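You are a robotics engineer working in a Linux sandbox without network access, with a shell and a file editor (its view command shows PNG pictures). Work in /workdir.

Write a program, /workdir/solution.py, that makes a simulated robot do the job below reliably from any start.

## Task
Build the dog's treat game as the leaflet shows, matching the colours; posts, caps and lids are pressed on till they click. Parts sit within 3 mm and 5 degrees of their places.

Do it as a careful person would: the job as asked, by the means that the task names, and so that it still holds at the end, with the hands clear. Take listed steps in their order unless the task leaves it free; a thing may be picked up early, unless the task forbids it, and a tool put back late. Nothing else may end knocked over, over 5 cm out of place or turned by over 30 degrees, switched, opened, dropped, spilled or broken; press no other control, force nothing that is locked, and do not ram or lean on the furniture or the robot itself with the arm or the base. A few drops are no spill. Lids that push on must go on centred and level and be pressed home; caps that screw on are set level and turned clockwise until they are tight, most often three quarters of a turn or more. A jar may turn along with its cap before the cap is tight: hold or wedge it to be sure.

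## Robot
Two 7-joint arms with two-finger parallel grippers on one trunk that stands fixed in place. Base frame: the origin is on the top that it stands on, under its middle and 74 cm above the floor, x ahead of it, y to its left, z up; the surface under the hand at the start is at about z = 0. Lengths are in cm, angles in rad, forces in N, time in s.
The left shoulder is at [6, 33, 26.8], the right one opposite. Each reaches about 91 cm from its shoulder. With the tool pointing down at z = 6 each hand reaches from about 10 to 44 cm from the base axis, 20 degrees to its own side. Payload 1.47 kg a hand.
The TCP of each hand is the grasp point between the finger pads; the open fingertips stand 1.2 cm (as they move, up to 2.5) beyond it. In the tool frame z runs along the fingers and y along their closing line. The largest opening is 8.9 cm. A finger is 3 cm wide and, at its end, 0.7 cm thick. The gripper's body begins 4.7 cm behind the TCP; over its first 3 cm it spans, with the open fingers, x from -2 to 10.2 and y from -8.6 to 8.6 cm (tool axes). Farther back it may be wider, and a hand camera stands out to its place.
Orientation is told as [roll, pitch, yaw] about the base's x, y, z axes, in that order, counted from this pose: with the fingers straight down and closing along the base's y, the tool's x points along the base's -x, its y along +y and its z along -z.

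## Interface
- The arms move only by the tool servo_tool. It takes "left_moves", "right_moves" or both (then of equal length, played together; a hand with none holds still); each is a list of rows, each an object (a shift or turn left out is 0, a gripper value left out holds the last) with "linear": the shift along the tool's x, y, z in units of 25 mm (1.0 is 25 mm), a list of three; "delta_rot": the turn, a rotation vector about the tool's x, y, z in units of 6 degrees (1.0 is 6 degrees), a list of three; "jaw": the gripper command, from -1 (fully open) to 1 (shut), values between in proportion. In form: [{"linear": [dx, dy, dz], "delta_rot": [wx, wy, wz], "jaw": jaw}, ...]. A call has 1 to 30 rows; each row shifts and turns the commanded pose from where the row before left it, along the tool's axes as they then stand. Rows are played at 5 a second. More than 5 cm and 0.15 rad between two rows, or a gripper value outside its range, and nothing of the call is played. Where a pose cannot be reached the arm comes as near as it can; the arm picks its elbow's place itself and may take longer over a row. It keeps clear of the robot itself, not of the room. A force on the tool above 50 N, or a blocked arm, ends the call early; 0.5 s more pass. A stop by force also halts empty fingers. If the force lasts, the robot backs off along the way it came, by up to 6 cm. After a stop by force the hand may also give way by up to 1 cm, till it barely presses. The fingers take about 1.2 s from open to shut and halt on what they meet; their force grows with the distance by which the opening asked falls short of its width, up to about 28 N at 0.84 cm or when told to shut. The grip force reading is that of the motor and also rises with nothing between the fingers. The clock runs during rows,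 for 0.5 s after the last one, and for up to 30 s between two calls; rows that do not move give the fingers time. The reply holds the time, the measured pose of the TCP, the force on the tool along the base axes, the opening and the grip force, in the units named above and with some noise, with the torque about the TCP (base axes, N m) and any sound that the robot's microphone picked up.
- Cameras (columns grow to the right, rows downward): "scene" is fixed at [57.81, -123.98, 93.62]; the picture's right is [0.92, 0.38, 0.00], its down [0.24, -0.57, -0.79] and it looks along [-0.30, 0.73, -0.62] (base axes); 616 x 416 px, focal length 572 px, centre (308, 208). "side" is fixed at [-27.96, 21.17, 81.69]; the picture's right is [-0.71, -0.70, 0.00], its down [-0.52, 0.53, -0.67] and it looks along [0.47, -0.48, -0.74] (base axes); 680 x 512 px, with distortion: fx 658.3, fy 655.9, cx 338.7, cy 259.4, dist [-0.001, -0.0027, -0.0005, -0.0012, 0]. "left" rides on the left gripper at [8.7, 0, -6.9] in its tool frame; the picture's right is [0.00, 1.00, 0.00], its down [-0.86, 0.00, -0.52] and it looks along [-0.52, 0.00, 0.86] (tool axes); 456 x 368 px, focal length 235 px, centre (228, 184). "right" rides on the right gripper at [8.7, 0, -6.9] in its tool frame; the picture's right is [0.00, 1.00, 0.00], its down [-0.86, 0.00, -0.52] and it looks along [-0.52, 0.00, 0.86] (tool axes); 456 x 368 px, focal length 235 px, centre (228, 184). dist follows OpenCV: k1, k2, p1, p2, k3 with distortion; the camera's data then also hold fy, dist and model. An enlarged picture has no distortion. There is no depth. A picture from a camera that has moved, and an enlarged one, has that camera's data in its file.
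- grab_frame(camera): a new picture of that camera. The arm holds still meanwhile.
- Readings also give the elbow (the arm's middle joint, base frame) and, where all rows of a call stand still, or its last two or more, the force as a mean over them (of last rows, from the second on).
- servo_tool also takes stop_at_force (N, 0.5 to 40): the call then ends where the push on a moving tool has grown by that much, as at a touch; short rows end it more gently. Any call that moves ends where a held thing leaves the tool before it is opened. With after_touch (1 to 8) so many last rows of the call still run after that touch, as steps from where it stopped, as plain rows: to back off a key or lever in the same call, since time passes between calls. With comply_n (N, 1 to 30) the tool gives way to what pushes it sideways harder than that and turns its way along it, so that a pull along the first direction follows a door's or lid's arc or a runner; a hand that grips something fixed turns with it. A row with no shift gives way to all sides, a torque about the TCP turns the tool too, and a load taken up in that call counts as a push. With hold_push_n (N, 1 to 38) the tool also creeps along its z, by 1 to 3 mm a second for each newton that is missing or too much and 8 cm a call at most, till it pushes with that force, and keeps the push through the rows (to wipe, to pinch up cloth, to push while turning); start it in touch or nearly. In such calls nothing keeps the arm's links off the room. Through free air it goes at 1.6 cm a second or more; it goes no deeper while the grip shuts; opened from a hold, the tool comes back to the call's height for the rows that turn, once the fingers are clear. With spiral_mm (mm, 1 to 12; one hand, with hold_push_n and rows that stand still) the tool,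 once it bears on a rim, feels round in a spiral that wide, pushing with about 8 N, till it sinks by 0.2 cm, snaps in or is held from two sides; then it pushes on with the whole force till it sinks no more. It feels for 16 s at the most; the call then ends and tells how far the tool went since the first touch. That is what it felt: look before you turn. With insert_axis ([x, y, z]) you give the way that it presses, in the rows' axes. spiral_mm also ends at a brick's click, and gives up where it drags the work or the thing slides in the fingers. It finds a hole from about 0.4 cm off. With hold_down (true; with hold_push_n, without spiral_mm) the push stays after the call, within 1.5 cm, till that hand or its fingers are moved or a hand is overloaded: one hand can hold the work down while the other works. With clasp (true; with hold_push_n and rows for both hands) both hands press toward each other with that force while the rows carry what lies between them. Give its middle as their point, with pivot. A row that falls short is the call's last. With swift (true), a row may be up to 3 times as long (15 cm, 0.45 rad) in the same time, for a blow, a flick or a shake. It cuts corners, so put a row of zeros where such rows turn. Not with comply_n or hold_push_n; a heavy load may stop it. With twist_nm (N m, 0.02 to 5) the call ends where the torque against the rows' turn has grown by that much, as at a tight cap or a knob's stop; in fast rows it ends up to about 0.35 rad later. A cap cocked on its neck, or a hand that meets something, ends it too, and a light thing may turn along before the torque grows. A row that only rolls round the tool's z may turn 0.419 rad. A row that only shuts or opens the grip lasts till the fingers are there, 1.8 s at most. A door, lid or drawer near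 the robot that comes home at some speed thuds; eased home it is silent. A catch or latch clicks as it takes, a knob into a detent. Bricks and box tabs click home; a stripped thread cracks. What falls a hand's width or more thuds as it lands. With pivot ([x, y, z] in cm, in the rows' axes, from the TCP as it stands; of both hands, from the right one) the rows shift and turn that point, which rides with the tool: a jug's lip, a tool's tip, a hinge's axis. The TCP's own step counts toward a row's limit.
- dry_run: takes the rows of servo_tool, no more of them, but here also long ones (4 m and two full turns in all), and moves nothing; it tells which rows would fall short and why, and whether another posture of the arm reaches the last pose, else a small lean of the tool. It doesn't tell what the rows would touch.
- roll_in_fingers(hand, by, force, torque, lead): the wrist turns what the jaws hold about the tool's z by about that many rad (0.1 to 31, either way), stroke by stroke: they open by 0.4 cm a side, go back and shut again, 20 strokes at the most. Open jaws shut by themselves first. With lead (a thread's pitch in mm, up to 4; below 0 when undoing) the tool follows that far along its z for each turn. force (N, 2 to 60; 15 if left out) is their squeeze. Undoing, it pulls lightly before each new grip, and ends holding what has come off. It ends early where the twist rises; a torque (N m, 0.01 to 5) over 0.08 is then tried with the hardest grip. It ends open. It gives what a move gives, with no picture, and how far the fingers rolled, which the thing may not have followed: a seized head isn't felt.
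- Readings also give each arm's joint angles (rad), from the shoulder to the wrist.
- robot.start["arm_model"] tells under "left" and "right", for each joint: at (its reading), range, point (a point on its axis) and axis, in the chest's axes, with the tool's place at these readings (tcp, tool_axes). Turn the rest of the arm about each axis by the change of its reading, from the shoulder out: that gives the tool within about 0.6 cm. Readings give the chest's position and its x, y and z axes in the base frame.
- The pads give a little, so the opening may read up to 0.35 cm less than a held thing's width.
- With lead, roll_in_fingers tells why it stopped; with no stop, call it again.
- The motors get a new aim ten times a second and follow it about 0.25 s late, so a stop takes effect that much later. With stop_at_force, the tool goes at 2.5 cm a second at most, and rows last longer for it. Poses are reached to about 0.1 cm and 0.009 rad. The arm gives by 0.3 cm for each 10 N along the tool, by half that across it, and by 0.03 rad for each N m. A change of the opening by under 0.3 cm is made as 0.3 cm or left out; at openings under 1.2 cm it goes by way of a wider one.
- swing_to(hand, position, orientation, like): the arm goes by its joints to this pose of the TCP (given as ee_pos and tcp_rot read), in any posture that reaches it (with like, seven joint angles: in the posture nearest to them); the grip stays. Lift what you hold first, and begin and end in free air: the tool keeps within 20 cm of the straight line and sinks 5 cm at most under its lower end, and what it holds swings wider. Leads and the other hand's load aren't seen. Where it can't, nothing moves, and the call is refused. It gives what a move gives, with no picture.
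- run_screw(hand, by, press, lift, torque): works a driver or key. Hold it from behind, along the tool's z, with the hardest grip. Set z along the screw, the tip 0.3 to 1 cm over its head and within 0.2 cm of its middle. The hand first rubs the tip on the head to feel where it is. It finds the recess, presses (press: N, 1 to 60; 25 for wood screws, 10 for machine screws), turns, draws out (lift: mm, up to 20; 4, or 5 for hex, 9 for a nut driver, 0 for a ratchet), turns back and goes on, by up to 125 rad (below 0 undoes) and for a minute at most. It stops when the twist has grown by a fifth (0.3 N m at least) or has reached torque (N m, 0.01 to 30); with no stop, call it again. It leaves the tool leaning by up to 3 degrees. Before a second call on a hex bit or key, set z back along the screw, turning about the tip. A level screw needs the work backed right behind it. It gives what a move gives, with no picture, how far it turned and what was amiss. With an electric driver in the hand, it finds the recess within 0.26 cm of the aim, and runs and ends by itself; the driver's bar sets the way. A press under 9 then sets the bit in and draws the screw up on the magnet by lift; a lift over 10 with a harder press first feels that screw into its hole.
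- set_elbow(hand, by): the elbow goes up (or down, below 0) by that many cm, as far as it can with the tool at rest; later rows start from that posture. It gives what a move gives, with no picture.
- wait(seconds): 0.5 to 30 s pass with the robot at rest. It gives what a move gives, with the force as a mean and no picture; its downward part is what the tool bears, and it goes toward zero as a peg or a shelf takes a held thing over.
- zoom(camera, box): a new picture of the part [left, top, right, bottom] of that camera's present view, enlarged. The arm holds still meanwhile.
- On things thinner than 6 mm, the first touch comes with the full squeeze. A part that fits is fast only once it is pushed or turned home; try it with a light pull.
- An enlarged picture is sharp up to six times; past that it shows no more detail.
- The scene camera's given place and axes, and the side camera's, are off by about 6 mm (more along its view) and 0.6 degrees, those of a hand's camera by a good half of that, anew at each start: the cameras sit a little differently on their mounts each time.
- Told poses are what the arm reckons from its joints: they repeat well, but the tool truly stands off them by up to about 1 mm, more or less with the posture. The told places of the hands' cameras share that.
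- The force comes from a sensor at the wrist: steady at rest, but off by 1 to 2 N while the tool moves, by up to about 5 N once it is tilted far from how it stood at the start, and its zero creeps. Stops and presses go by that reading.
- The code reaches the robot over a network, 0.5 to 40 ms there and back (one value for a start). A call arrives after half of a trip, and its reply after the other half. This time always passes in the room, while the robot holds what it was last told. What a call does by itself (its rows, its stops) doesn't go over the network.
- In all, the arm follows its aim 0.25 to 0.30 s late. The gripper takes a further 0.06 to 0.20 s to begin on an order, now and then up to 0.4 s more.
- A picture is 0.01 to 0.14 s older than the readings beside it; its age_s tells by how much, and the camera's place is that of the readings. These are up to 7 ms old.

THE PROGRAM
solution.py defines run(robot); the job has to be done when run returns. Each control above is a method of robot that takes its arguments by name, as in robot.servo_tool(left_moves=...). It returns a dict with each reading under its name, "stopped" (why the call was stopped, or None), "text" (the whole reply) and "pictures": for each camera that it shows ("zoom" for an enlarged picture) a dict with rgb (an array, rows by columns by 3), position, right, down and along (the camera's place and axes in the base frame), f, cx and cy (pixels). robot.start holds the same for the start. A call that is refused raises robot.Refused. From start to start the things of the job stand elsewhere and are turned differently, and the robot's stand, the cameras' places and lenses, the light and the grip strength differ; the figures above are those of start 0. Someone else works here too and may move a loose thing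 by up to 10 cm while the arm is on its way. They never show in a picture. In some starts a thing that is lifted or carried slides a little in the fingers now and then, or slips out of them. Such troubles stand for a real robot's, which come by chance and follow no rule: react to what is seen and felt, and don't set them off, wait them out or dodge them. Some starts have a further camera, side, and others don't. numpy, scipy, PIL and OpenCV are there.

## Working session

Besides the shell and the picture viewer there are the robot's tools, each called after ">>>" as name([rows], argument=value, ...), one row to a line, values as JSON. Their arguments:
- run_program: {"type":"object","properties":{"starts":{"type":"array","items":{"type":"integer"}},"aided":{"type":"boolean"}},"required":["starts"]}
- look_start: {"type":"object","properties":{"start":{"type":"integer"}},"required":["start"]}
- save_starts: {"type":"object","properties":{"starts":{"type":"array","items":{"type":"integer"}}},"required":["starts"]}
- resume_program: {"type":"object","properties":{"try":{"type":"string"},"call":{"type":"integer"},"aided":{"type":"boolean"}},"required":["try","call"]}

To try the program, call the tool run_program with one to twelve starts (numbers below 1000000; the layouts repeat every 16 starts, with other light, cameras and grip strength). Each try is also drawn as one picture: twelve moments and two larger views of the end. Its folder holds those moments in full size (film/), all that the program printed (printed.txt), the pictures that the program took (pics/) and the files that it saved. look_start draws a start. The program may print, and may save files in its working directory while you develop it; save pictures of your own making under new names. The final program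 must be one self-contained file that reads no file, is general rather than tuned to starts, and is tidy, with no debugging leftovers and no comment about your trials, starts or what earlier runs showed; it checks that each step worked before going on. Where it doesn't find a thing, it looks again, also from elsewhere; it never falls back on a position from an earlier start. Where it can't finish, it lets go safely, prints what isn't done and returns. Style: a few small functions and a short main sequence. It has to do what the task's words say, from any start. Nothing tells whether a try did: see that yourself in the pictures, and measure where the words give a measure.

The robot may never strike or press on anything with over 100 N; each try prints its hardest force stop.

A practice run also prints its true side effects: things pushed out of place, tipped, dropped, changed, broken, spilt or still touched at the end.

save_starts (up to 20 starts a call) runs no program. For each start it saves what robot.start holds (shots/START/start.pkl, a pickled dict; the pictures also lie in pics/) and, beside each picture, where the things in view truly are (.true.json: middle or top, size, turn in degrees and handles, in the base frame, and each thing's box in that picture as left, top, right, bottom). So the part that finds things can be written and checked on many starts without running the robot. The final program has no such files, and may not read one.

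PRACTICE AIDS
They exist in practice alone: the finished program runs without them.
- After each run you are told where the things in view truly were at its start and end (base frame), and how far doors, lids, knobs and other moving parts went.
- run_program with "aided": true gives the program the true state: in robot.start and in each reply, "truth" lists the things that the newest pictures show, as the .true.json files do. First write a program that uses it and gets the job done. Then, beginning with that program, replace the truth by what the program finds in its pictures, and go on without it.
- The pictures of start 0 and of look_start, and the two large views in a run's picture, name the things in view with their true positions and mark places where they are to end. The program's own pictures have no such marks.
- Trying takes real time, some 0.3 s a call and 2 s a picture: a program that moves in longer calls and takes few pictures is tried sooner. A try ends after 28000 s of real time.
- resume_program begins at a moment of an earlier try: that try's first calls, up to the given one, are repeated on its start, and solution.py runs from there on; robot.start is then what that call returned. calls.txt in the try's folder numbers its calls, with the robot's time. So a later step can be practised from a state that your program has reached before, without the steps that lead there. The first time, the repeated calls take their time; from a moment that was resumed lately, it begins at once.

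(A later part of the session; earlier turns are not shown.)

>>> run_program(starts=[6001,6002,6003,6004,6005,6006,6007,6008,6009,6010,6011,6012])

```text
start 6001: the program ran to its end; ended at 857 s after 584 calls; force stops 0; side effects: none; picture: runs/059_start6001/film.png
truly, at the start (base frame, cm): treat game board middle [30.5, -23.7, 1.4], turned -73.0 degrees; green cup middle [28.2, -47.1, 2.3], turned 91.0 degrees; green cup middle [41.0, -48.0, 2.3], turned 95.0 degrees; green cup middle [41.3, -65.7, 2.3], turned 118.0 degrees; treat tube middle [15.3, -50.3, 5.0], turned -53.0 degrees; treat tube middle [15.8, -61.8, 5.0], turned -63.0 degrees; red post middle [9.2, 11.3, 6.0], turned -66.0 degrees; red post cap middle [25.6, 14.7, 1.0], turned -115.0 degrees; yellow post middle [22.2, 8.5, 6.0], turned -125.0 degrees; yellow post cap middle [29.5, 4.0, 1.0], turned -86.0 degrees; blue post middle [22.5, 2.6, 6.0], turned -61.0 degrees; blue post cap middle [28.0, -3.0, 1.0], turned -90.0 degrees; orange lid middle [43.2, -1.9, 0.8], turned 94.0 degrees; orange lid middle [32.9, 12.1, 0.8], turned 86.0 degrees; leaflet middle [56.4, -38.9, 13.3], turned -91.0 degrees
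truly, at the end (base frame, cm): treat game board middle [30.4, -23.7, 1.4], turned -73.0 degrees; green cup middle [29.0, -34.2, 4.2], turned -10.0 degrees; green cup middle [23.5, -15.9, 4.2], turned 138.0 degrees; green cup middle [26.3, -25.0, 4.2], turned 30.0 degrees; treat tube middle [35.6, -27.2, 9.1], turned -73.0 degrees; treat tube middle [32.8, -17.9, 9.1], turned 107.0 degrees; red post middle [31.4, -13.3, 6.9], turned -73.0 degrees; red post cap middle [31.4, -13.3, 12.7], turned -163.0 degrees; yellow post middle [34.2, -22.5, 6.9], turned 107.0 degrees; yellow post cap middle [34.2, -22.5, 12.7], turned -73.0 degrees; blue post middle [37.0, -31.7, 6.9], turned 107.0 degrees; blue post cap middle [37.0, -31.7, 12.7], turned 107.0 degrees; orange lid middle [32.8, -17.9, 13.8], turned 145.0 degrees; orange lid middle [35.6, -27.2, 13.8], turned -46.0 degrees
The game is built.

start 6002: the program ran to its end; ended at 893 s after 598 calls; force stops 0; side effects: none; picture: runs/059_start6002/film.png
truly, at the start (base frame, cm): treat game board middle [27.7, -22.5, 1.4], turned -83.0 degrees; green cup middle [22.8, -48.1, 2.3], turned 89.0 degrees; green cup middle [40.2, -56.3, 2.3], turned 123.0 degrees; green cup middle [34.4, -65.0, 2.3], turned 92.0 degrees; treat tube middle [14.2, -46.1, 5.0], turned -98.0 degrees; treat tube middle [17.2, -61.5, 5.0], turned -114.0 degrees; red post middle [8.6, 5.0, 6.0], turned -65.0 degrees; red post cap middle [26.1, 14.6, 1.0], turned -114.0 degrees; yellow post middle [12.9, -5.1, 6.0], turned -69.0 degrees; yellow post cap middle [25.6, 7.9, 1.0], turned -66.0 degrees; blue post middle [9.9, -11.3, 6.0], turned -129.0 degrees; blue post cap middle [18.9, -0.9, 1.0], turned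 -62.0 degrees; orange lid middle [30.9, -1.8, 0.8], turned 94.0 degrees; orange lid middle [35.7, 13.8, 0.8], turned 70.0 degrees; leaflet middle [56.6, -22.7, 13.3], turned -97.0 degrees
truly, at the end (base frame, cm): treat game board middle [27.8, -22.3, 1.4], turned -83.0 degrees; green cup middle [24.8, -32.4, 4.2], turned -6.0 degrees; green cup middle [22.3, -13.3, 4.2], turned -49.0 degrees; green cup middle [23.6, -22.7, 4.2], turned -82.0 degrees; treat tube middle [32.4, -26.7, 9.1], turned -83.0 degrees; treat tube middle [31.2, -17.0, 9.1], turned 97.0 degrees; red post middle [30.6, -12.3, 6.9], turned -83.0 degrees; red post cap middle [30.6, -12.3, 12.7], turned -83.0 degrees; yellow post middle [31.8, -21.8, 6.9], turned -83.0 degrees; yellow post cap middle [31.8, -21.8, 12.7], turned 7.0 degrees; blue post middle [32.9, -31.3, 6.9], turned 97.0 degrees; blue post cap middle [32.9, -31.3, 12.7], turned -173.0 degrees; orange lid middle [32.4, -26.7, 13.8], turned 122.0 degrees; orange lid middle [31.1, -17.0, 13.8], turned 107.0 degrees
The game is built.

start 6003: the program ran to its end; ended at 944 s after 636 calls; force stops 0; side effects: none; picture: runs/059_start6003/film.png
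truly, at the start (base frame, cm): treat game board middle [45.2, -0.8, 1.4], turned -178.0 degrees; green cup middle [22.8, -10.5, 2.3], turned 19.0 degrees; green cup middle [20.9, -0.6, 2.3], turned 19.0 degrees; green cup middle [5.1, 9.0, 2.3], turned -20.0 degrees; treat tube middle [22.2, 13.1, 5.0], turned 158.0 degrees; treat tube middle [12.1, 20.8, 5.0], turned 178.0 degrees; red post middle [69.6, 23.4, 6.0], turned -176.0 degrees; red post cap middle [71.7, 12.4, 1.0], turned -146.0 degrees; yellow post middle [79.2, 10.2, 6.0], turned 150.0 degrees; yellow post cap middle [79.0, 3.6, 1.0], turned 159.0 degrees; blue post middle [61.4, 17.6, 6.0], turned 154.0 degrees; blue post cap middle [65.3, 5.8, 1.0], turned 179.0 degrees; orange lid middle [69.0, -0.8, 0.8], turned -6.0 degrees; orange lid middle [79.7, -6.1, 0.8], turned -12.0 degrees; leaflet middle [55.3, -25.9, 13.3], turned -167.0 degrees
truly, at the end (base frame, cm): treat game board middle [45.4, -1.0, 1.4], turned -178.0 degrees; green cup middle [35.7, 3.0, 4.2], turned 143.0 degrees; green cup middle [55.0, 3.6, 4.2], turned 134.0 degrees; green cup middle [45.3, 3.4, 4.2], turned -103.0 degrees; treat tube middle [50.2, -4.9, 9.1], turned -178.0 degrees; treat tube middle [40.7, -5.2, 9.1], turned 2.0 degrees; red post middle [55.1, -4.7, 6.9], turned -178.0 degrees; red post cap middle [55.1, -4.6, 12.8], turned -178.0 degrees; yellow post middle [45.5, -5.0, 6.9], turned -178.0 degrees; yellow post cap middle [45.5, -5.0, 12.7], turned -178.0 degrees; blue post middle [35.9, -5.3, 6.9], turned -179.0 degrees; blue post cap middle [35.9, -5.3, 12.7], turned -179.0 degrees; orange lid middle [50.2, -4.9, 13.8], turned 36.0 degrees; orange lid middle [40.7, -5.2, 13.8], turned -11.0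 degrees
The game is built.

start 6004: the program ran to its end; ended at 832 s after 563 calls; force stops 0; side effects: none; picture: runs/059_start6004/film.png
truly, at the start (base frame, cm): treat game board middle [25.8, -26.7, 1.4], turned -81.0 degrees; green cup middle [37.3, -48.9, 2.3], turned 88.0 degrees; green cup middle [29.9, -55.5, 2.3], turned 114.0 degrees; green cup middle [24.7, -64.4, 2.3], turned 61.0 degrees; treat tube middle [17.4, -49.6, 5.0], turned -98.0 degrees; treat tube middle [14.2, -62.3, 5.0], turned -99.0 degrees; red post middle [12.4, 8.0, 6.0], turned -99.0 degrees; red post cap middle [17.8, 0.6, 1.0], turned -62.0 degrees; yellow post middle [10.2, -5.2, 6.0], turned -94.0 degrees; yellow post cap middle [16.3, -6.3, 1.0], turned -71.0 degrees; blue post middle [10.3, -10.4, 6.0], turned -86.0 degrees; blue post cap middle [34.3, -6.1, 1.0], turned -54.0 degrees; orange lid middle [27.3, 5.5, 0.8], turned 71.0 degrees; orange lid middle [39.3, 1.0, 0.8], turned 81.0 degrees; leaflet middle [57.6, -24.0, 13.3], turned -82.0 degrees
truly, at the end (base frame, cm): treat game board middle [25.7, -26.7, 1.4], turned -81.0 degrees; green cup middle [19.8, -17.8, 4.2], turned -100.0 degrees; green cup middle [23.0, -37.0, 4.2], turned 60.0 degrees; green cup middle [21.5, -27.5, 4.2], turned 99.0 degrees; treat tube middle [30.5, -30.7, 9.1], turned -81.0 degrees; treat tube middle [29.0, -21.5, 9.1], turned 99.0 degrees; red post middle [28.2, -16.6, 6.9], turned -81.0 degrees; red post cap middle [28.2, -16.6, 12.7], turned -81.0 degrees; yellow post middle [29.7, -26.1, 6.9], turned -81.0 degrees; yellow post cap middle [29.7, -26.1, 12.7], turned -81.0 degrees; blue post middle [31.2, -35.6, 6.9], turned 99.0 degrees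; blue post cap middle [31.2, -35.5, 12.8], turned -170.0 degrees; orange lid middle [29.0, -21.5, 13.8], turned 108.0 degrees; orange lid middle [30.5, -30.7, 13.8], turned -58.0 degrees
The game is built.

start 6005: the program ran to its end; ended at 825 s after 559 calls; force stops 0; side effects: none; picture: runs/059_start6005/film.png
truly, at the start (base frame, cm): treat game board middle [30.7, -23.3, 1.4], turned -89.0 degrees; green cup middle [39.6, -44.7, 2.3], turned 98.0 degrees; green cup middle [34.5, -53.0, 2.3], turned 56.0 degrees; green cup middle [40.5, -65.6, 2.3], turned 67.0 degrees; treat tube middle [17.8, -47.4, 5.0], turned -114.0 degrees; treat tube middle [19.7, -61.0, 5.0], turned -101.0 degrees; red post middle [12.6, 11.3, 6.0], turned -113.0 degrees; red post cap middle [20.8, 10.8, 1.0], turned -98.0 degrees; yellow post middle [12.6, -8.6, 6.0], turned -94.0 degrees; yellow post cap middle [27.0, 5.3, 1.0], turned -87.0 degrees; blue post middle [20.7, 0.9, 6.0], turned -84.0 degrees; blue post cap middle [26.1, -4.2, 1.0], turned -101.0 degrees; orange lid middle [33.3, -3.5, 0.8], turned 112.0 degrees; orange lid middle [29.7, 13.5, 0.8], turned 120.0 degrees; leaflet middle [59.9, -30.1, 13.3], turned -81.0 degrees
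truly, at the end (base frame, cm): treat game board middle [30.7, -23.3, 1.4], turned -89.0 degrees; green cup middle [26.3, -13.7, 4.2], turned -92.0 degrees; green cup middle [26.4, -23.3, 4.2], turned -120.0 degrees; green cup middle [26.6, -33.0, 4.2], turned -35.0 degrees; treat tube middle [34.8, -28.1, 9.1], turned 91.0 degrees; treat tube middle [34.7, -18.6, 9.1], turned 91.0 degrees; red post middle [34.6, -13.7, 6.9], turned 91.0 degrees; red post cap middle [34.6, -13.7, 12.7], turned -89.0 degrees; yellow post middle [34.7, -23.3, 6.9], turned -90.0 degrees; yellow post cap middle [34.7, -23.3, 12.8], turned -90.0 degrees; blue post middle [34.8, -32.9, 6.9], turned 92.0 degrees; blue post cap middle [34.8, -32.9, 12.7], turned 91.0 degrees; orange lid middle [34.8, -28.1, 13.8], turned 116.0 degrees; orange lid middle [34.7, -18.6, 13.8], turned 149.0 degrees
The game is built.

start 6006: the program ran to its end; ended at 1034 s after 680 calls; force stops 0; side effects: none; picture: runs/059_start6006/film.png
truly, at the start (base frame, cm): treat game board middle [31.4, -28.8, 1.4], turned -93.0 degrees; green cup middle [28.0, -52.5, 2.3], turned 51.0 degrees; green cup middle [38.0, -55.5, 2.3], turned 65.0 degrees; green cup middle [34.7, -64.8, 2.3], turned 90.0 degrees; treat tube middle [10.1, -46.7, 5.0], turned -74.0 degrees; treat tube middle [15.4, -63.3, 5.0], turned -104.0 degrees; red post middle [8.2, -4.6, 6.0], turned -102.0 degrees; red post cap middle [28.2, 8.6, 1.0], turned -97.0 degrees; yellow post middle [18.5, 1.6, 6.0], turned -87.0 degrees; yellow post cap middle [21.9, -8.3, 1.0], turned -88.0 degrees; blue post middle [16.0, -18.3, 6.0], turned -78.0 degrees; blue post cap middle [29.6, -4.7, 1.0], turned -83.0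 degrees; orange lid middle [44.2, -7.0, 0.8], turned 59.0 degrees; orange lid middle [28.3, 2.3, 0.8], turned 89.0 degrees; leaflet middle [60.3, -33.4, 13.3], turned -89.0 degrees
truly, at the end (base frame, cm): treat game board middle [31.5, -28.8, 1.4], turned -94.0 degrees; green cup middle [27.2, -28.5, 4.2], turned -155.0 degrees; green cup middle [26.7, -38.1, 4.2], turned -54.0 degrees; green cup middle [27.9, -18.9, 4.2], turned -86.0 degrees; treat tube middle [35.2, -34.1, 9.1], turned -94.0 degrees; treat tube middle [35.8, -24.4, 9.1], turned 86.0 degrees; red post middle [36.1, -19.5, 6.9], turned -94.0 degrees; red post cap middle [36.1, -19.5, 12.7], turned 176.0 degrees; yellow post middle [35.5, -29.1, 6.9], turned -94.0 degrees; yellow post cap middle [35.5, -29.1, 12.7], turned -94.0 degrees; blue post middle [34.9, -38.7, 6.9], turned 86.0 degrees; blue post cap middle [34.9, -38.7, 12.7], turned 86.0 degrees; orange lid middle [35.8, -24.4, 13.8], turned 14.0 degrees; orange lid middle [35.2, -34.1, 13.8], turned 128.0 degrees
red cap: it slipped out of the fingers
The game is built.

start 6007: the program ran to its end; ended at 951 s after 637 calls; force stops 0; side effects: none; picture: runs/059_start6007/film.png
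truly, at the start (base frame, cm): treat game board middle [24.6, -23.3, 1.4], turned -103.0 degrees; green cup middle [33.8, -45.8, 2.3], turned 106.0 degrees; green cup middle [22.3, -47.2, 2.3], turned 97.0 degrees; green cup middle [39.9, -58.5, 2.3], turned 108.0 degrees; treat tube middle [14.1, -49.5, 5.0], turned -105.0 degrees; treat tube middle [21.9, -62.7, 5.0], turned -78.0 degrees; red post middle [12.3, 11.4, 6.0], turned -73.0 degrees; red post cap middle [23.7, 15.0, 1.0], turned -122.0 degrees; yellow post middle [11.7, 2.5, 6.0], turned -120.0 degrees; yellow post cap middle [41.4, -5.9, 1.0], turned -70.0 degrees; blue post middle [21.4, -2.9, 6.0], turned -90.0 degrees; blue post cap middle [29.1, -0.6, 1.0], turned -88.0 degrees; orange lid middle [43.2, 2.1, 0.8], turned 85.0 degrees; orange lid middle [33.4, 10.6, 0.8], turned 118.0 degrees; leaflet middle [59.7, -24.2, 13.3], turned -93.0 degrees
truly, at the end (base frame, cm): treat game board middle [24.7, -23.3, 1.4], turned -103.0 degrees; green cup middle [20.5, -22.2, 4.2], turned -108.0 degrees; green cup middle [18.2, -31.5, 4.2], turned -130.0 degrees; green cup middle [22.7, -12.8, 4.2], turned -91.0 degrees; treat tube middle [27.4, -28.9, 9.1], turned 77.0 degrees; treat tube middle [29.7, -19.6, 9.1], turned 77.0 degrees; red post middle [30.8, -14.8, 6.9], turned -103.0 degrees; red post cap middle [30.8, -14.8, 12.7], turned -103.0 degrees; yellow post middle [28.6, -24.2, 6.9], turned 77.0 degrees; yellow post cap middle [28.6, -24.2, 12.7], turned -103.0 degrees; blue post middle [26.3, -33.5, 6.9], turned 77.0 degrees; blue post cap middle [26.3, -33.5, 12.7], turned -103.0 degrees; orange lid middle [27.4, -28.9, 13.8], turned 125.0 degrees; orange lid middle [29.7, -19.6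, 13.8], turned 126.0 degrees
blue post: it slipped out of the fingers
The game is built.

start 6008: the program ran to its end; ended at 869 s after 589 calls; force stops 1, the hardest at 50 N; side effects: none; picture: runs/059_start6008/film.png
truly, at the start (base frame, cm): treat game board middle [33.7, -28.7, 1.4], turned -82.0 degrees; green cup middle [36.5, -49.2, 2.3], turned 66.0 degrees; green cup middle [27.6, -59.3, 2.3], turned 87.0 degrees; green cup middle [40.4, -69.9, 2.3], turned 67.0 degrees; treat tube middle [16.1, -47.7, 5.0], turned -77.0 degrees; treat tube middle [17.1, -66.2, 5.0], turned -73.0 degrees; red post middle [18.1, 9.3, 6.0], turned -126.0 degrees; red post cap middle [26.8, 10.2, 1.0], turned -113.0 degrees; yellow post middle [19.6, -1.5, 6.0], turned -72.0 degrees; yellow post cap middle [31.8, 2.0, 1.0], turned -71.0 degrees; blue post middle [19.6, -8.9, 6.0], turned -110.0 degrees; blue post cap middle [31.1, -8.4, 1.0], turned -93.0 degrees; orange lid middle [39.3, -5.9, 0.8], turned 95.0 degrees; orange lid middle [42.4, 8.1, 0.8], turned 99.0 degrees; leaflet middle [60.8, -19.7, 13.3], turned -78.0 degrees
truly, at the end (base frame, cm): treat game board middle [33.8, -28.4, 1.4], turned -82.0 degrees; green cup middle [28.2, -19.5, 4.2], turned -121.0 degrees; green cup middle [30.9, -38.6, 4.2], turned 11.0 degrees; green cup middle [29.7, -29.0, 4.2], turned -78.0 degrees; treat tube middle [38.5, -32.4, 9.1], turned -82.0 degrees; treat tube middle [37.2, -23.3, 9.1], turned 98.0 degrees; red post middle [36.4, -18.4, 6.9], turned -82.0 degrees; red post cap middle [36.4, -18.4, 12.7], turned -82.0 degrees; yellow post middle [37.8, -27.9, 6.9], turned -82.0 degrees; yellow post cap middle [37.7, -27.9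, 12.8], turned 8.0 degrees; blue post middle [39.1, -37.4, 6.9], turned 98.0 degrees; blue post cap middle [39.1, -37.4, 12.7], turned 98.0 degrees; orange lid middle [37.2, -23.3, 13.8], turned 156.0 degrees; orange lid middle [38.5, -32.4, 13.8], turned -24.0 degrees
red post: it is stuck
The game is built.

start 6009: the program ran to its end; ended at 848 s after 569 calls; force stops 0; side effects: none; picture: runs/059_start6009/film.png
truly, at the start (base frame, cm): treat game board middle [30.5, -23.7, 1.4], turned -65.0 degrees; green cup middle [35.3, -45.9, 2.3], turned 59.0 degrees; green cup middle [42.6, -54.3, 2.3], turned 79.0 degrees; green cup middle [40.4, -64.8, 2.3], turned 73.0 degrees; treat tube middle [20.0, -48.1, 5.0], turned -56.0 degrees; treat tube middle [21.4, -62.2, 5.0], turned -77.0 degrees; red post middle [9.9, 0.2, 6.0], turned -96.0 degrees; red post cap middle [19.6, 15.5, 1.0], turned -74.0 degrees; yellow post middle [11.4, 5.4, 6.0], turned -101.0 degrees; yellow post cap middle [22.1, 9.0, 1.0], turned -86.0 degrees; blue post middle [11.4, -11.7, 6.0], turned -68.0 degrees; blue post cap middle [15.6, -2.6, 1.0], turned -88.0 degrees; orange lid middle [37.4, -0.5, 0.8], turned 92.0 degrees; orange lid middle [46.2, 1.2, 0.8], turned 76.0 degrees; leaflet middle [62.1, -24.0, 13.3], turned -90.0 degrees
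truly, at the end (base frame, cm): treat game board middle [30.8, -23.9, 1.4], turned -65.0 degrees; green cup middle [31.0, -34.5, 4.2], turned -48.0 degrees; green cup middle [22.8, -17.0, 4.2], turned -71.0 degrees; green cup middle [26.9, -25.9, 4.2], turned 2.0 degrees; treat tube middle [36.5, -26.5, 9.1], turned -65.0 degrees; treat tube middle [32.5, -18.0, 9.1], turned 115.0 degrees; red post middle [30.3, -13.5, 6.9], turned -65.0 degrees; red post cap middle [30.3, -13.5, 12.7], turned 115.0 degrees; yellow post middle [34.4, -22.2, 6.9], turned 115.0 degrees; yellow post cap middle [34.4, -22.2, 12.7], turned 115.0 degrees; blue post middle [38.5, -30.9, 6.9], turned 115.0 degrees; blue post cap middle [38.5, -30.9, 12.7], turned -155.0 degrees; orange lid middle [32.5, -18.0, 13.8], turned 145.0 degrees; orange lid middle [36.5, -26.5, 13.8], turned -13.0 degrees
The game is built.

start 6010: the program ran to its end; ended at 946 s after 615 calls; force stops 0; side effects: none; picture: runs/059_start6010/film.png
truly, at the start (base frame, cm): treat game board middle [23.8, -23.0, 1.4], turned -81.0 degrees; green cup middle [29.3, -43.3, 2.3], turned 101.0 degrees; green cup middle [35.5, -56.5, 2.3], turned 71.0 degrees; green cup middle [30.6, -66.9, 2.3], turned 81.0 degrees; treat tube middle [18.5, -46.7, 5.0], turned -70.0 degrees; treat tube middle [21.8, -64.2, 5.0], turned -118.0 degrees; red post middle [17.4, 15.8, 6.0], turned -114.0 degrees; red post cap middle [15.7, 6.2, 1.0], turned -51.0 degrees; yellow post middle [8.7, 2.8, 6.0], turned -57.0 degrees; yellow post cap middle [24.3, 4.5, 1.0], turned -85.0 degrees; blue post middle [12.5, -3.2, 6.0], turned -115.0 degrees; blue post cap middle [20.0, -1.6, 1.0], turned -84.0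 degrees; orange lid middle [43.5, -0.8, 0.8], turned 98.0 degrees; orange lid middle [26.4, 14.3, 0.8], turned 107.0 degrees; leaflet middle [62.0, -23.5, 13.3], turned -98.0 degrees
truly, at the end (base frame, cm): treat game board middle [23.7, -23.2, 1.4], turned -81.0 degrees; green cup middle [21.0, -33.4, 4.2], turned 132.0 degrees; green cup middle [19.4, -23.8, 4.2], turned -111.0 degrees; green cup middle [18.0, -14.4, 4.2], turned -88.0 degrees; treat tube middle [28.5, -27.4, 9.1], turned 99.0 degrees; treat tube middle [26.9, -17.9, 9.1], turned 99.0 degrees; red post middle [26.1, -13.0, 6.9], turned -81.0 degrees; red post cap middle [26.1, -13.0, 12.7], turned 9.0 degrees; yellow post middle [27.7, -22.5, 6.9], turned -81.0 degrees; yellow post cap middle [27.7, -22.5, 12.7], turned -81.0 degrees; blue post middle [29.2, -32.0, 6.9], turned 99.0 degrees; blue post cap middle [29.2, -32.0, 12.7], turned 99.0 degrees; orange lid middle [28.5, -27.4, 13.8], turned 170.0 degrees; orange lid middle [26.9, -17.9, 13.8], turned 142.0 degrees
green cup: the right hand fell short of its aim
green cup: stopped in row 2 (right hand): the arm was blocked (arm near the robot's body); the commanded pose is now the measured one
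The game is built.

start 6011: the program ran to its end; ended at 887 s after 583 calls; force stops 0; side effects: none; picture: runs/059_start6011/film.png
truly, at the start (base frame, cm): treat game board middle [34.3, -27.8, 1.4], turned -108.0 degrees; green cup middle [34.6, -50.6, 2.3], turned 75.0 degrees; green cup middle [41.5, -59.5, 2.3], turned 76.0 degrees; green cup middle [32.6, -66.1, 2.3], turned 120.0 degrees; treat tube middle [15.4, -53.4, 5.0], turned -89.0 degrees; treat tube middle [24.2, -56.1, 5.0], turned -108.0 degrees; red post middle [16.9, 5.4, 6.0], turned -124.0 degrees; red post cap middle [27.2, 9.2, 1.0], turned -119.0 degrees; yellow post middle [12.2, -1.4, 6.0], turned -55.0 degrees; yellow post cap middle [34.5, 2.4, 1.0], turned -99.0 degrees; blue post middle [24.5, -4.9, 6.0], turned -54.0 degrees; blue post cap middle [31.9, -5.1, 1.0], turned -71.0 degrees; orange lid middle [42.9, -5.5, 0.8], turned 79.0 degrees; orange lid middle [52.2, 4.2, 0.8], turned 125.0 degrees; leaflet middle [62.4, -28.8, 13.3], turned -96.0 degrees
truly, at the end (base frame, cm): treat game board middle [34.4, -27.8, 1.4], turned -108.0 degrees; green cup middle [30.2, -26.4, 4.2], turned -136.0 degrees; green cup middle [33.3, -17.3, 4.2], turned -130.0 degrees; green cup middle [27.4, -35.7, 4.2], turned 33.0 degrees; treat tube middle [36.7, -33.7, 9.1], turned 72.0 degrees; treat tube middle [39.6, -24.5, 9.1], turned 72.0 degrees; red post middle [41.1, -19.8, 6.9], turned -108.0 degrees; red post cap middle [41.1, -19.8, 12.7], turned -108.0 degrees; yellow post middle [38.2, -29.0, 6.9], turned -108.0 degrees; yellow post cap middle [38.2, -29.0, 12.7], turned -108.0 degrees; blue post middle [35.3, -38.1, 6.9], turned -108.0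 degrees; blue post cap middle [35.3, -38.1, 12.7], turned -18.0 degrees; orange lid middle [36.7, -33.7, 13.8], turned 122.0 degrees; orange lid middle [39.6, -24.5, 13.8], turned 161.0 degrees
The game is built.

start 6012: the program ran to its end; ended at 935 s after 634 calls; force stops 0; side effects: none; picture: runs/059_start6012/film.png
truly, at the start (base frame, cm): treat game board middle [24.1, -23.1, 1.4], turned -79.0 degrees; green cup middle [30.7, -44.8, 2.3], turned 97.0 degrees; green cup middle [31.8, -56.4, 2.3], turned 90.0 degrees; green cup middle [42.1, -64.8, 2.3], turned 105.0 degrees; treat tube middle [21.9, -48.2, 5.0], turned -98.0 degrees; treat tube middle [13.6, -63.8, 5.0], turned -114.0 degrees; red post middle [10.1, 0.3, 6.0], turned -111.0 degrees; red post cap middle [24.1, 13.1, 1.0], turned -93.0 degrees; yellow post middle [17.0, 8.7, 6.0], turned -114.0 degrees; yellow post cap middle [29.3, 3.2, 1.0], turned -63.0 degrees; blue post middle [17.6, -0.8, 6.0], turned -77.0 degrees; blue post cap middle [39.2, -9.8, 1.0], turned -109.0 degrees; orange lid middle [47.8, -3.0, 0.8], turned 78.0 degrees; orange lid middle [37.2, 14.5, 0.8], turned 83.0 degrees; leaflet middle [56.4, -37.3, 13.3], turned -107.0 degrees
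truly, at the end (base frame, cm): treat game board middle [24.2, -23.1, 1.4], turned -79.0 degrees; green cup middle [21.8, -33.4, 4.2], turned 60.0 degrees; green cup middle [20.0, -24.0, 4.2], turned 117.0 degrees; green cup middle [18.1, -14.5, 4.2], turned -68.0 degrees; treat tube middle [27.2, -17.6, 9.1], turned 101.0 degrees; treat tube middle [29.1, -27.2, 9.1], turned 101.0 degrees; red post middle [26.2, -12.9, 6.9], turned 101.0 degrees; red post cap middle [26.2, -12.9, 12.7], turned -78.0 degrees; yellow post middle [28.1, -22.3, 6.9], turned -80.0 degrees; yellow post cap middle [28.1, -22.3, 12.7], turned 11.0 degrees; blue post middle [29.9, -31.7, 6.9], turned 101.0 degrees; blue post cap middle [29.9, -31.7, 12.7], turned 101.0 degrees; orange lid middle [29.1, -27.2, 13.8], turned 134.0 degrees; orange lid middle [27.2, -17.6, 13.8], turned 121.0 degrees
tube: it slipped out of the fingers
orange lid: it slipped out of the fingers
The game is built.
```

```bash
cd /workdir; ls runs/059_start6008 runs/059_start6008/pics | head -30; sed -n 1,75p runs/059_start6008/calls.txt | cut -c1-220; cat dev/calls.py dev/measure.py
```

```text
runs/059_start6008:
calls.txt
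film
film.png
pics
printed.txt
solution.py

runs/059_start6008/pics:
000_left.json
000_left.png
000_right.json
000_right.png
000_scene.json
000_scene.png
000_side.json
000_side.png
012_left.json
012_left.png
019_right.json
019_right.png
020_scene.json
020_scene.png
021_side.json
021_side.png
026_right.json
026_right.png
030_right.json
030_right.png
034_right.json
1 1.5 s servo_tool
2 3.5 s servo_tool
3 4.2 s servo_tool
4 6.2 s servo_tool
5 7.4 s servo_tool
6 13.9 s servo_tool
7 15.1 s servo_tool
8 15.9 s set_elbow
9 17.1 s wait
10 17.1 s grab_frame
11 18.5 s servo_tool
12 25.0 s servo_tool
13 26.4 s servo_tool
14 27.3 s set_elbow
15 28.4 s wait
16 28.4 s grab_frame
17 28.6 s grab_frame
18 28.9 s grab_frame
19 32.5 s servo_tool
20 36.1 s servo_tool
21 37.2 s wait
22 37.3 s grab_frame
23 43.2 s servo_tool
24 44.3 s wait
25 44.4 s grab_frame
26 48.6 s servo_tool
27 49.8 s wait
28 49.8 s grab_frame
29 50.8 s servo_tool
30 55.6 s servo_tool
31 56.7 s wait
32 56.8 s grab_frame
33 57.0 s zoom
34 58.1 s set_elbow
35 60.6 s servo_tool
36 61.8 s wait
37 61.8 s grab_frame
38 62.0 s zoom
39 66.2 s servo_tool
40 67.4 s wait
41 67.4 s grab_frame
42 67.6 s zoom
43 71.9 s servo_tool
44 73.0 s wait
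45 73.1 s grab_frame
46 73.2 s zoom
47 74.3 s set_elbow
48 76.8 s servo_tool
49 78.0 s wait
50 78.0 s grab_frame
51 78.2 s zoom
52 90.7 s dry_run
53 92.2 s servo_tool
54 93.6 s servo_tool
55 98.4 s servo_tool
56 99.5 s wait
57 99.5 s grab_frame
58 100.5 s zoom
59 100.7 s dry_run
60 101.5 s servo_tool
61 102.2 s servo_tool
62 104.8 s servo_tool
63 106.0 s wait
64 106.0 s grab_frame
65 108.5 s servo_tool
66 109.9 s servo_tool
67 112.1 s servo_tool
68 114.2 s wait
69 115.1 s servo_tool
70 116.3 s servo_tool
71 117.6 s servo_tool
72 118.5 s set_elbow
73 120.0 s servo_tool
74 121.0 s servo_tool
75 126.8 s servo_tool
import sys,re
for d in sys.argv[1:]:
    calls=[l.split() for l in open(d+'/calls.txt') if l[0].isdigit()]
    for n,t,w in re.findall(r'TROUBLE (\d+) t=([\d.]+) (.*)',open(d+'/log.txt').read()):
        if 'test drop' in w or 'slipped' in w: print(d[5:],n,t,w[:30],'call',[c[0] for c in calls if abs(float(c[1])-float(t))<0.06])
import numpy as np
# true end positions as told after the run: board x y yaw | 3 cups | 2 tubes (yaw) | red, yellow, blue post+cap (yaw) | 2 lids
D={
4001:"30.4 -23.6 -72|29.1 -34.1 23.3 -15.6 26.3 -24.8|35.7 -26.8 -72 32.8 -17.7 108|31.3 -13.2 -72 31.3 -13.2 -72 34.2 -22.3 -73 34.2 -22.3 -73 37.2 -31.5 -72 37.2 -31.5 108|35.7 -26.8 32.8 -17.7",
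4002:"27.7 -22.6 -83|22.1 -13.6 23.3 -23.1 24.5 -32.7|32.3 -26.9 97 31.1 -17.3 97|30.5 -12.6 -83 30.5 -12.6 -83 31.7 -22.2 -83 31.7 -22.2 7 32.8 -31.7 -83 32.8 -31.7 -172|32.3 -26.9 31.0 -17.4",
4003:"45.3 -0.8 -178|35.7 3.2 54.9 3.9 45.3 3.5|50.4 -4.7 -178 40.6 -5.0 2|55.1 -4.5 -178 55.1 -4.5 -88 45.5 -4.8 -178 45.5 -4.8 -178 35.9 -5.1 -179 35.9 -5.1 -178|50.4 -4.7 40.6 -5.0",
4005:"30.8 -23.4 -89|26.5 -13.7 26.5 -33.0 26.6 -23.4|34.9 -28.2 91 34.8 -18.7 91|34.7 -13.7 -89 34.8 -13.7 -89 34.8 -23.3 -89 34.8 -23.3 -89 35.0 -32.9 91 35.0 -32.9 91|35.0 -28.2 34.8 -18.7",
4006:"31.4 -28.8 -94|27.1 -28.6 27.7 -18.9 26.4 -38.1|35.1 -33.9 -94 35.7 -24.4 86|36.0 -19.5 -94 36.0 -19.5 -93 35.4 -29.1 -94 35.4 -29.1 -94 34.8 -38.6 87 34.8 -38.6 87|35.7 -24.4 35.1 -33.9",
4007:"24.7 -23.3 -104|18.3 -31.5 20.5 -22.2 22.7 -12.9|27.4 -28.9 76 29.7 -19.7 76|30.8 -14.9 -104 30.8 -14.9 -104 28.6 -24.3 -104 28.6 -24.3 -14 26.3 -33.6 -104 26.3 -33.6 -104|27.4 -28.9 29.7 -19.7",
4008:"34.1 -28.8 -83|28.7 -19.6 30.9 -38.8 29.7 -29.2|38.6 -32.9 -83 37.5 -23.7 97|36.9 -18.7 97 36.9 -18.7 -83 38.0 -28.3 -84 38.0 -28.3 7 39.2 -37.8 97 39.2 -37.8 97|37.5 -23.7 38.6 -32.9",
4009:"30.5 -23.8 -65|30.5 -34.4 22.4 -16.7 26.5 -25.7|36.1 -26.4 -65 32.1 -17.7 115|30.1 -13.4 -65 30.1 -13.4 -65 34.1 -22.1 115 34.1 -22.1 114 38.1 -30.8 115 38.1 -30.8 114|32.1 -17.7 36.1 -26.4",
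4011:"34.3 -27.6 -108|27.2 -35.4 33.2 -17.0 30.2 -26.2|36.7 -33.4 73 39.5 -24.4 73|41.0 -19.7 -108 41.0 -19.7 -107 38.1 -28.8 -109 38.1 -28.8 -108 35.2 -38.0 -107 35.2 -38.0 -17|39.5 -24.4 36.7 -33.4",
4013:"25.8 -21.9 -92|21.2 -31.3 21.8 -12.1 21.6 -21.6|29.7 -27.0 88 29.9 -17.4 88|30.1 -12.4 -92 30.1 -12.4 -92 29.8 -22.0 88 29.8 -22.0 -92 29.5 -31.6 -92 29.5 -31.6 -92|29.9 -17.4 29.7 -27.0",
4014:"24.1 -26.6 -92|20.0 -16.8 19.7 -26.3 19.5 -35.9|27.9 -31.5 88 28.2 -22.0 88|28.3 -17.1 -92 28.3 -17.1 -92 28.1 -26.7 -92 28.1 -26.7 -2 27.8 -36.3 88 27.8 -36.3 88|28.2 -22.0 27.9 -31.5",
4015:"29.6 -25.8 -78|23.4 -17.3 27.3 -36.2 25.4 -26.7|34.5 -29.5 -78 32.6 -20.4 102|31.5 -15.6 -78 31.5 -15.6 -78 33.5 -25.0 102 33.5 -25.0 -78 35.5 -34.3 102 35.5 -34.3 102|34.5 -29.5 32.6 -20.4"}
for s,t in D.items():
    b,c,tu,p,l=[np.array(x.split(),float) for x in t.split('|')]; a=np.radians(b[2]); R=np.array([[np.cos(a),np.sin(a)],[-np.sin(a),np.cos(a)]])
    loc=lambda q:(q[:,:2]-b[:2])@R.T
    c,tu,p,l=c.reshape(-1,2),tu.reshape(-1,3),p.reshape(-1,3),l.reshape(-1,2)
    def e(q,xs,y): q=loc(q); q=q[np.argsort(q[:,0])]; return 10*np.hypot(q[:,0]-xs,q[:,1]-y).max()
    pe=10*np.hypot(*(loc(p)-np.c_[np.repeat([-9.6,0,9.6],2),[4]*6]).T).max()
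    ang=max(abs((np.r_[tu[:,2],p[::2,2]]-b[2]+90)%180-90).max(),abs((p[1::2,2]-b[2]+45)%90-45).max())
    print(s,f'mm: cups {e(c,[-9.6,0,9.6],-4.32):.1f} tubes {e(tu,[-4.8,4.8],4):.1f} lids {e(l,[-4.8,4.8],4):.1f} posts+caps {pe:.1f}  deg {ang:.0f}')
```

View /workdir/runs/059_start6008/film.png

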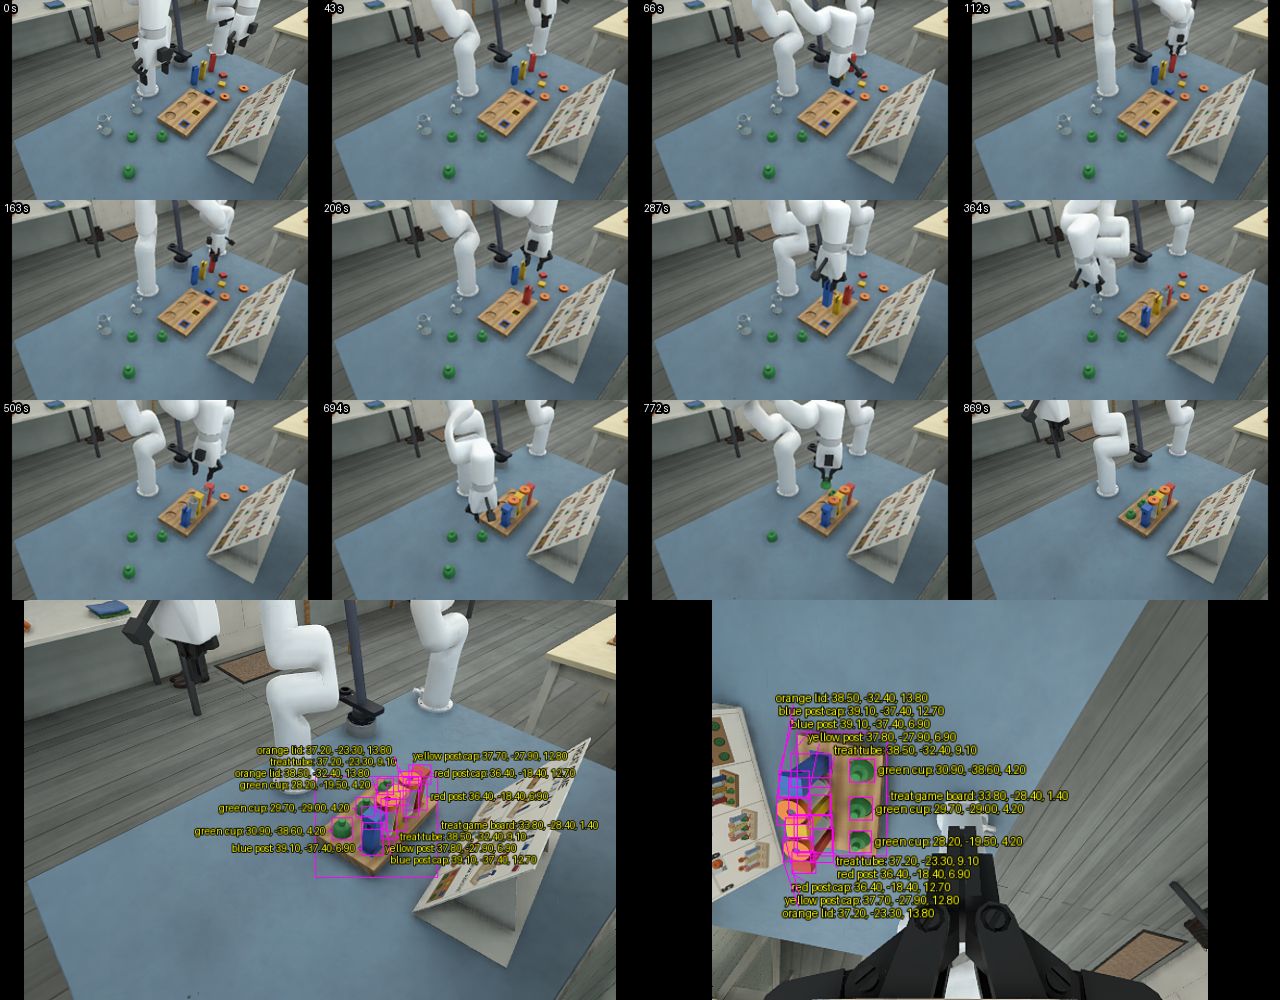

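```bash
cd /workdir; cat > solution.py <<'E'
def run(robot):
    print(robot.start['text'][:1500])
    for c in ('scene','side','right'):
        try: robot.grab_frame(camera=c)
        except robot.Refused as e: print(e)
E
grep -n "" runs/059_start6010/calls.txt | awk 'NR>440' | awk '{printf "%s %s %s; ", $1,$2,$4} END{print ""}' | sed -E 's/[0-9]+://g; s/servo_tool/S/g; s/grab_frame/G/g'; cat runs/059_start6010/printed.txt
```

```text
441 655.6 S; 442 662.1 S; 443 663.2 wait; 444 663.3 G; 445 663.7 zoom; 446 664.3 dry_run; 447 665.1 S; 448 666.2 S; 449 668.8 S; 450 669.9 wait; 451 669.9 G; 452 672.3 S; 453 673.6 S; 454 675.4 S; 455 676.3 set_elbow; 456 677.8 S; 457 684.5 S; 458 686.0 S; 459 687.2 wait; 460 687.2 G; 461 687.3 zoom; 462 687.5 zoom; 463 690.0 S; 464 691.1 S; 465 693.9 S; 466 697.0 S; 467 699.0 S; 468 700.2 S; 469 701.9 S; 470 703.0 wait; 471 703.1 G; 472 703.5 zoom; 473 704.8 S; 474 705.6 set_elbow; 475 718.2 dry_run; 476 719.4 S; 477 720.5 S; 478 727.0 S; 479 730.2 S; 480 731.3 wait; 481 731.3 G; 482 731.7 zoom; 483 732.2 dry_run; 484 732.9 S; 485 733.7 S; 486 736.2 S; 487 737.4 wait; 488 737.4 G; 489 739.9 S; 490 741.3 S; 491 743.1 S; 492 744.5 set_elbow; 493 746.4 S; 494 749.6 S; 495 751.6 wait; 496 752.4 S; 497 753.5 S; 498 754.4 set_elbow; 499 756.1 set_elbow; 500 760.5 S; 501 761.3 set_elbow; 502 764.3 S; 503 767.7 S; 504 768.9 S; 505 769.9 S; 506 771.9 wait; 507 773.1 S; 508 774.1 S; 509 776.7 S; 510 781.3 swing_to; 511 782.1 set_elbow; 512 783.7 S; 513 787.9 S; 514 789.0 wait; 515 789.0 G; 516 793.5 S; 517 794.6 wait; 518 794.7 G; 519 798.9 S; 520 800.0 wait; 521 800.0 G; 522 800.2 zoom; 523 801.4 set_elbow; 524 805.6 S; 525 806.7 wait; 526 806.7 G; 527 806.9 zoom; 528 820.2 dry_run; 529 821.6 S; 530 825.2 S; 531 826.3 wait; 532 826.3 G; 533 826.6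 zoom; 534 827.2 dry_run; 535 828.0 S; 536 828.8 S; 537 831.3 S; 538 832.4 wait; 539 832.4 G; 540 834.9 S; 541 836.3 S; 542 838.0 S; 543 839.6 S; 544 846.2 S; 545 847.8 S; 546 848.9 wait; 547 848.9 G; 548 849.0 zoom; 549 849.2 zoom; 550 852.2 S; 551 853.4 S; 552 856.0 S; 553 859.3 S; 554 860.9 S; 555 862.1 S; 556 863.8 S; 557 864.9 wait; 558 865.0 G; 559 865.3 zoom; 560 866.6 S; 561 867.5 set_elbow; 562 871.3 dry_run; 563 872.3 S; 564 873.2 S; 565 878.4 S; 566 879.5 wait; 567 879.5 G; 568 879.8 zoom; 569 880.4 dry_run; 570 881.1 S; 571 882.3 S; 572 884.8 S; 573 885.9 wait; 574 885.9 G; 575 888.5 S; 576 889.8 S; 577 891.6 S; 578 893.8 set_elbow; 579 895.4 S; 580 898.1 S; 581 899.3 wait; 582 899.3 G; 583 899.4 zoom; 584 899.6 zoom; 585 901.9 S; 586 903.1 S; 587 905.6 S; 588 908.8 S; 589 910.7 S; 590 911.9 S; 591 913.4 S; 592 914.5 wait; 593 914.5 G; 594 914.9 zoom; 595 916.3 S; 596 917.4 set_elbow; 597 918.7 S; 598 920.0 S; 599 924.2 S; 600 925.3 wait; 601 925.3 G; 602 927.3 set_elbow; 603 929.9 S; 604 931.0 wait; 605 931.0 G; 606 931.1 zoom; 607 935.4 S; 608 936.5 wait; 609 936.5 G; 610 936.7 zoom; 611 939.0 set_elbow; 612 939.9 S; 613 945.7 S; 
green cup: the right hand fell short of its aim
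green cup: stopped in row 2 (right hand): the arm was blocked (arm near the robot's body); the commanded pose is now the measured one
The game is built.
```

>>> resume_program(try="059_start6008", call=67)

```text
start 6008: the program ran to its end; ended at 112 s after 3 calls; force stops 1, the hardest at 50 N; side effects: none; picture: runs/060_start6008/film.png
truly, at the start (base frame, cm): treat game board middle [33.7, -28.7, 1.4], turned -82.0 degrees; green cup middle [36.5, -49.2, 2.3], turned 66.0 degrees; green cup middle [27.6, -59.3, 2.3], turned 87.0 degrees; green cup middle [40.4, -69.9, 2.3], turned 67.0 degrees; treat tube middle [16.1, -47.7, 5.0], turned -77.0 degrees; treat tube middle [17.1, -66.2, 5.0], turned -73.0 degrees; red post middle [18.1, 9.3, 6.0], turned -126.0 degrees; red post cap middle [26.8, 10.2, 1.0], turned -113.0 degrees; yellow post middle [19.6, -1.5, 6.0], turned -72.0 degrees; yellow post cap middle [31.8, 2.0, 1.0], turned -71.0 degrees; blue post middle [19.6, -8.9, 6.0], turned -110.0 degrees; blue post cap middle [31.1, -8.4, 1.0], turned -93.0 degrees; orange lid middle [39.3, -5.9, 0.8], turned 95.0 degrees; orange lid middle [42.4, 8.1, 0.8], turned 99.0 degrees; leaflet middle [60.8, -19.7, 13.3], turned -78.0 degrees
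truly, at the end (base frame, cm): treat game board middle [33.7, -28.7, 1.4], turned -82.0 degrees; green cup middle [36.5, -49.2, 2.3], turned 66.0 degrees; green cup middle [27.6, -59.3, 2.3], turned 87.0 degrees; green cup middle [40.4, -69.9, 2.3], turned 67.0 degrees; treat tube middle [16.1, -47.7, 5.0], turned -77.0 degrees; treat tube middle [17.1, -66.2, 5.0], turned -73.0 degrees; red post middle [18.7, 9.0, 6.0], turned -127.0 degrees; red post cap middle [26.8, 10.2, 1.0], turned -113.0 degrees; yellow post middle [19.6, -1.5, 6.0], turned -72.0 degrees; yellow post cap middle [31.8, 2.0, 1.0], turned -71.0 degrees; blue post middle [19.6, -8.9, 6.0], turned -110.0 degrees; blue post cap middle [31.1, -8.4, 1.0], turned -93.0 degrees; orange lid middle [39.3, -5.9, 0.8], turned 95.0 degrees; orange lid middle [42.4, 8.1, 0.8], turned 99.0 degrees
time_s: 112.1
left_ee_pos: [33.1, 39.87, 44.97]
left_tcp_rot: [0.002, -0.007, -2.896]
left_force: [-0.3, -0.2, -0.9]
left_moment: [0.04, -0.05, 0.0]
left_finger_gap: 0.0
left_grasp_force: 20.7
left_joint angles: [-0.079, -0.564, -0.101, 1.902, -0.054, 1.808, 0.07]
left_elbow: [-5.19, 32.69, 54.4]
right_ee_pos: [18.14, 9.33, 14.48]
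right_tcp_rot: [-0.002, -0.002, -0.628]
right_force: [-0.2, -0.3, 0.0]
right_moment: [0.04, -0.03, -0.01]
right_finger_gap: 3.08
right_grasp_force: 0.1
right_joint angles: [0.99, 0.016, 0.304, 2.279, -0.009, 0.85, -1.215]
right_elbow: [7.7, -27.59, 56.0]
right joints allow a turn about the tool's z of: [4.189, -1.745]
chest position: [0.0, 0.0, 26.79]
chest axes: [[1.0, 0.0, 0.0], [0.0, 1.0, 0.0], [0.0, 0.0, 1.0]]
stops so far: 1, the hardest at 50 N
stopped in row 3 (right hand): the force on the tool passed its limit at 50 N (the readings are from after the stop); the commanded pose is now the measured one
```

```bash
cd /workdir; ls runs/060_start6008/pics; ls runs/059_start6008/pics | sed -n 30,75p | grep png | tr '\n' ' '; cat dev/mont.py
```

```text
084_scene.json
084_scene.png
085_side.json
085_side.png
086_right.json
086_right.png
046_zoom.png 050_right.png 051_zoom.png 055_right.png 056_zoom.png 061_right.png 062_zoom.png 070_right.png 071_zoom.png 078_right.png 094_right.png 098_right.png 101_right.png 102_zoom.png 106_right.png 107_zoom.png 113_right.png 114_zoom.png 120_right.png 130_right.png 131_zoom.png 132_zoom.png 148_right.png import cv2,sys,numpy as np
# usage: mont.py out cols scale files...
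out,cols,sc=sys.argv[1],int(sys.argv[2]),float(sys.argv[3])
ims=[]
for f in sys.argv[4:]:
    i=cv2.imread(f)
    i=cv2.resize(i,None,fx=sc,fy=sc,interpolation=cv2.INTER_CUBIC if sc>1 else cv2.INTER_AREA)
    cv2.putText(i,f.split('/')[-1][:-4],(3,14),0,0.5,(0,255,255),1)
    ims.append(i)
H=max(i.shape[0] for i in ims);W=max(i.shape[1] for i in ims)
rows=(len(ims)+cols-1)//cols
M=np.zeros((rows*H,cols*W,3),np.uint8)
for k,i in enumerate(ims):
    M[k//cols*H:k//cols*H+i.shape[0],k%cols*W:k%cols*W+i.shape[1]]=i
cv2.imwrite(out,M)
```

>>> resume_program(try="059_start6008", call=66)

```text
start 6008: the program ran to its end; ended at 110 s after 3 calls; force stops 0; side effects: red post is still touched; picture: runs/061_start6008/film.png
truly, at the start (base frame, cm): treat game board middle [33.7, -28.7, 1.4], turned -82.0 degrees; green cup middle [36.5, -49.2, 2.3], turned 66.0 degrees; green cup middle [27.6, -59.3, 2.3], turned 87.0 degrees; green cup middle [40.4, -69.9, 2.3], turned 67.0 degrees; treat tube middle [16.1, -47.7, 5.0], turned -77.0 degrees; treat tube middle [17.1, -66.2, 5.0], turned -73.0 degrees; red post middle [18.1, 9.3, 6.0], turned -126.0 degrees; red post cap middle [26.8, 10.2, 1.0], turned -113.0 degrees; yellow post middle [19.6, -1.5, 6.0], turned -72.0 degrees; yellow post cap middle [31.8, 2.0, 1.0], turned -71.0 degrees; blue post middle [19.6, -8.9, 6.0], turned -110.0 degrees; blue post cap middle [31.1, -8.4, 1.0], turned -93.0 degrees; orange lid middle [39.3, -5.9, 0.8], turned 95.0 degrees; orange lid middle [42.4, 8.1, 0.8], turned 99.0 degrees; leaflet middle [60.8, -19.7, 13.3], turned -78.0 degrees
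truly, at the end (base frame, cm): treat game board middle [33.7, -28.7, 1.4], turned -82.0 degrees; green cup middle [36.5, -49.2, 2.3], turned 66.0 degrees; green cup middle [27.6, -59.3, 2.3], turned 87.0 degrees; green cup middle [40.4, -69.9, 2.3], turned 67.0 degrees; treat tube middle [16.1, -47.7, 5.0], turned -77.0 degrees; treat tube middle [17.1, -66.2, 5.0], turned -73.0 degrees; red post middle [18.1, 9.3, 6.0], turned -126.0 degrees; red post cap middle [26.8, 10.2, 1.0], turned -113.0 degrees; yellow post middle [19.6, -1.5, 6.0], turned -72.0 degrees; yellow post cap middle [31.8, 2.0, 1.0], turned -71.0 degrees; blue post middle [19.6, -8.9, 6.0], turned -110.0 degrees; blue post cap middle [31.1, -8.4, 1.0], turned -93.0 degrees; orange lid middle [39.3, -5.9, 0.8], turned 95.0 degrees; orange lid middle [42.4, 8.1, 0.8], turned 99.0 degrees
time_s: 109.9
left_ee_pos: [33.1, 39.87, 44.97]
left_tcp_rot: [0.002, -0.007, -2.896]
left_force: [-0.2, -0.1, -0.4]
left_mean force: [-0.21, -0.19, -0.64]
left_moment: [0.02, -0.04, 0.0]
left_finger_gap: 0.0
left_grasp_force: 21.3
left_joint angles: [-0.079, -0.564, -0.101, 1.902, -0.054, 1.808, 0.07]
left_elbow: [-5.2, 32.71, 54.41]
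right_ee_pos: [18.13, 9.25, 11.42]
right_tcp_rot: [-0.002, -0.002, -0.628]
right_force: [0.1, -0.2, 0.1]
right_mean force: [-0.01, -0.15, 0.05]
right_moment: [0.04, 0.01, 0.0]
right_finger_gap: 3.0
right_grasp_force: 28.3
right_joint angles: [0.995, 0.072, 0.298, 2.316, -0.033, 0.759, -1.197]
right_elbow: [8.59, -26.18, 55.71]
right joints allow a turn about the tool's z of: [4.189, -1.745]
chest position: [0.0, 0.0, 26.79]
chest axes: [[1.0, 0.0, 0.0], [0.0, 1.0, 0.0], [0.0, 0.0, 1.0]]
```

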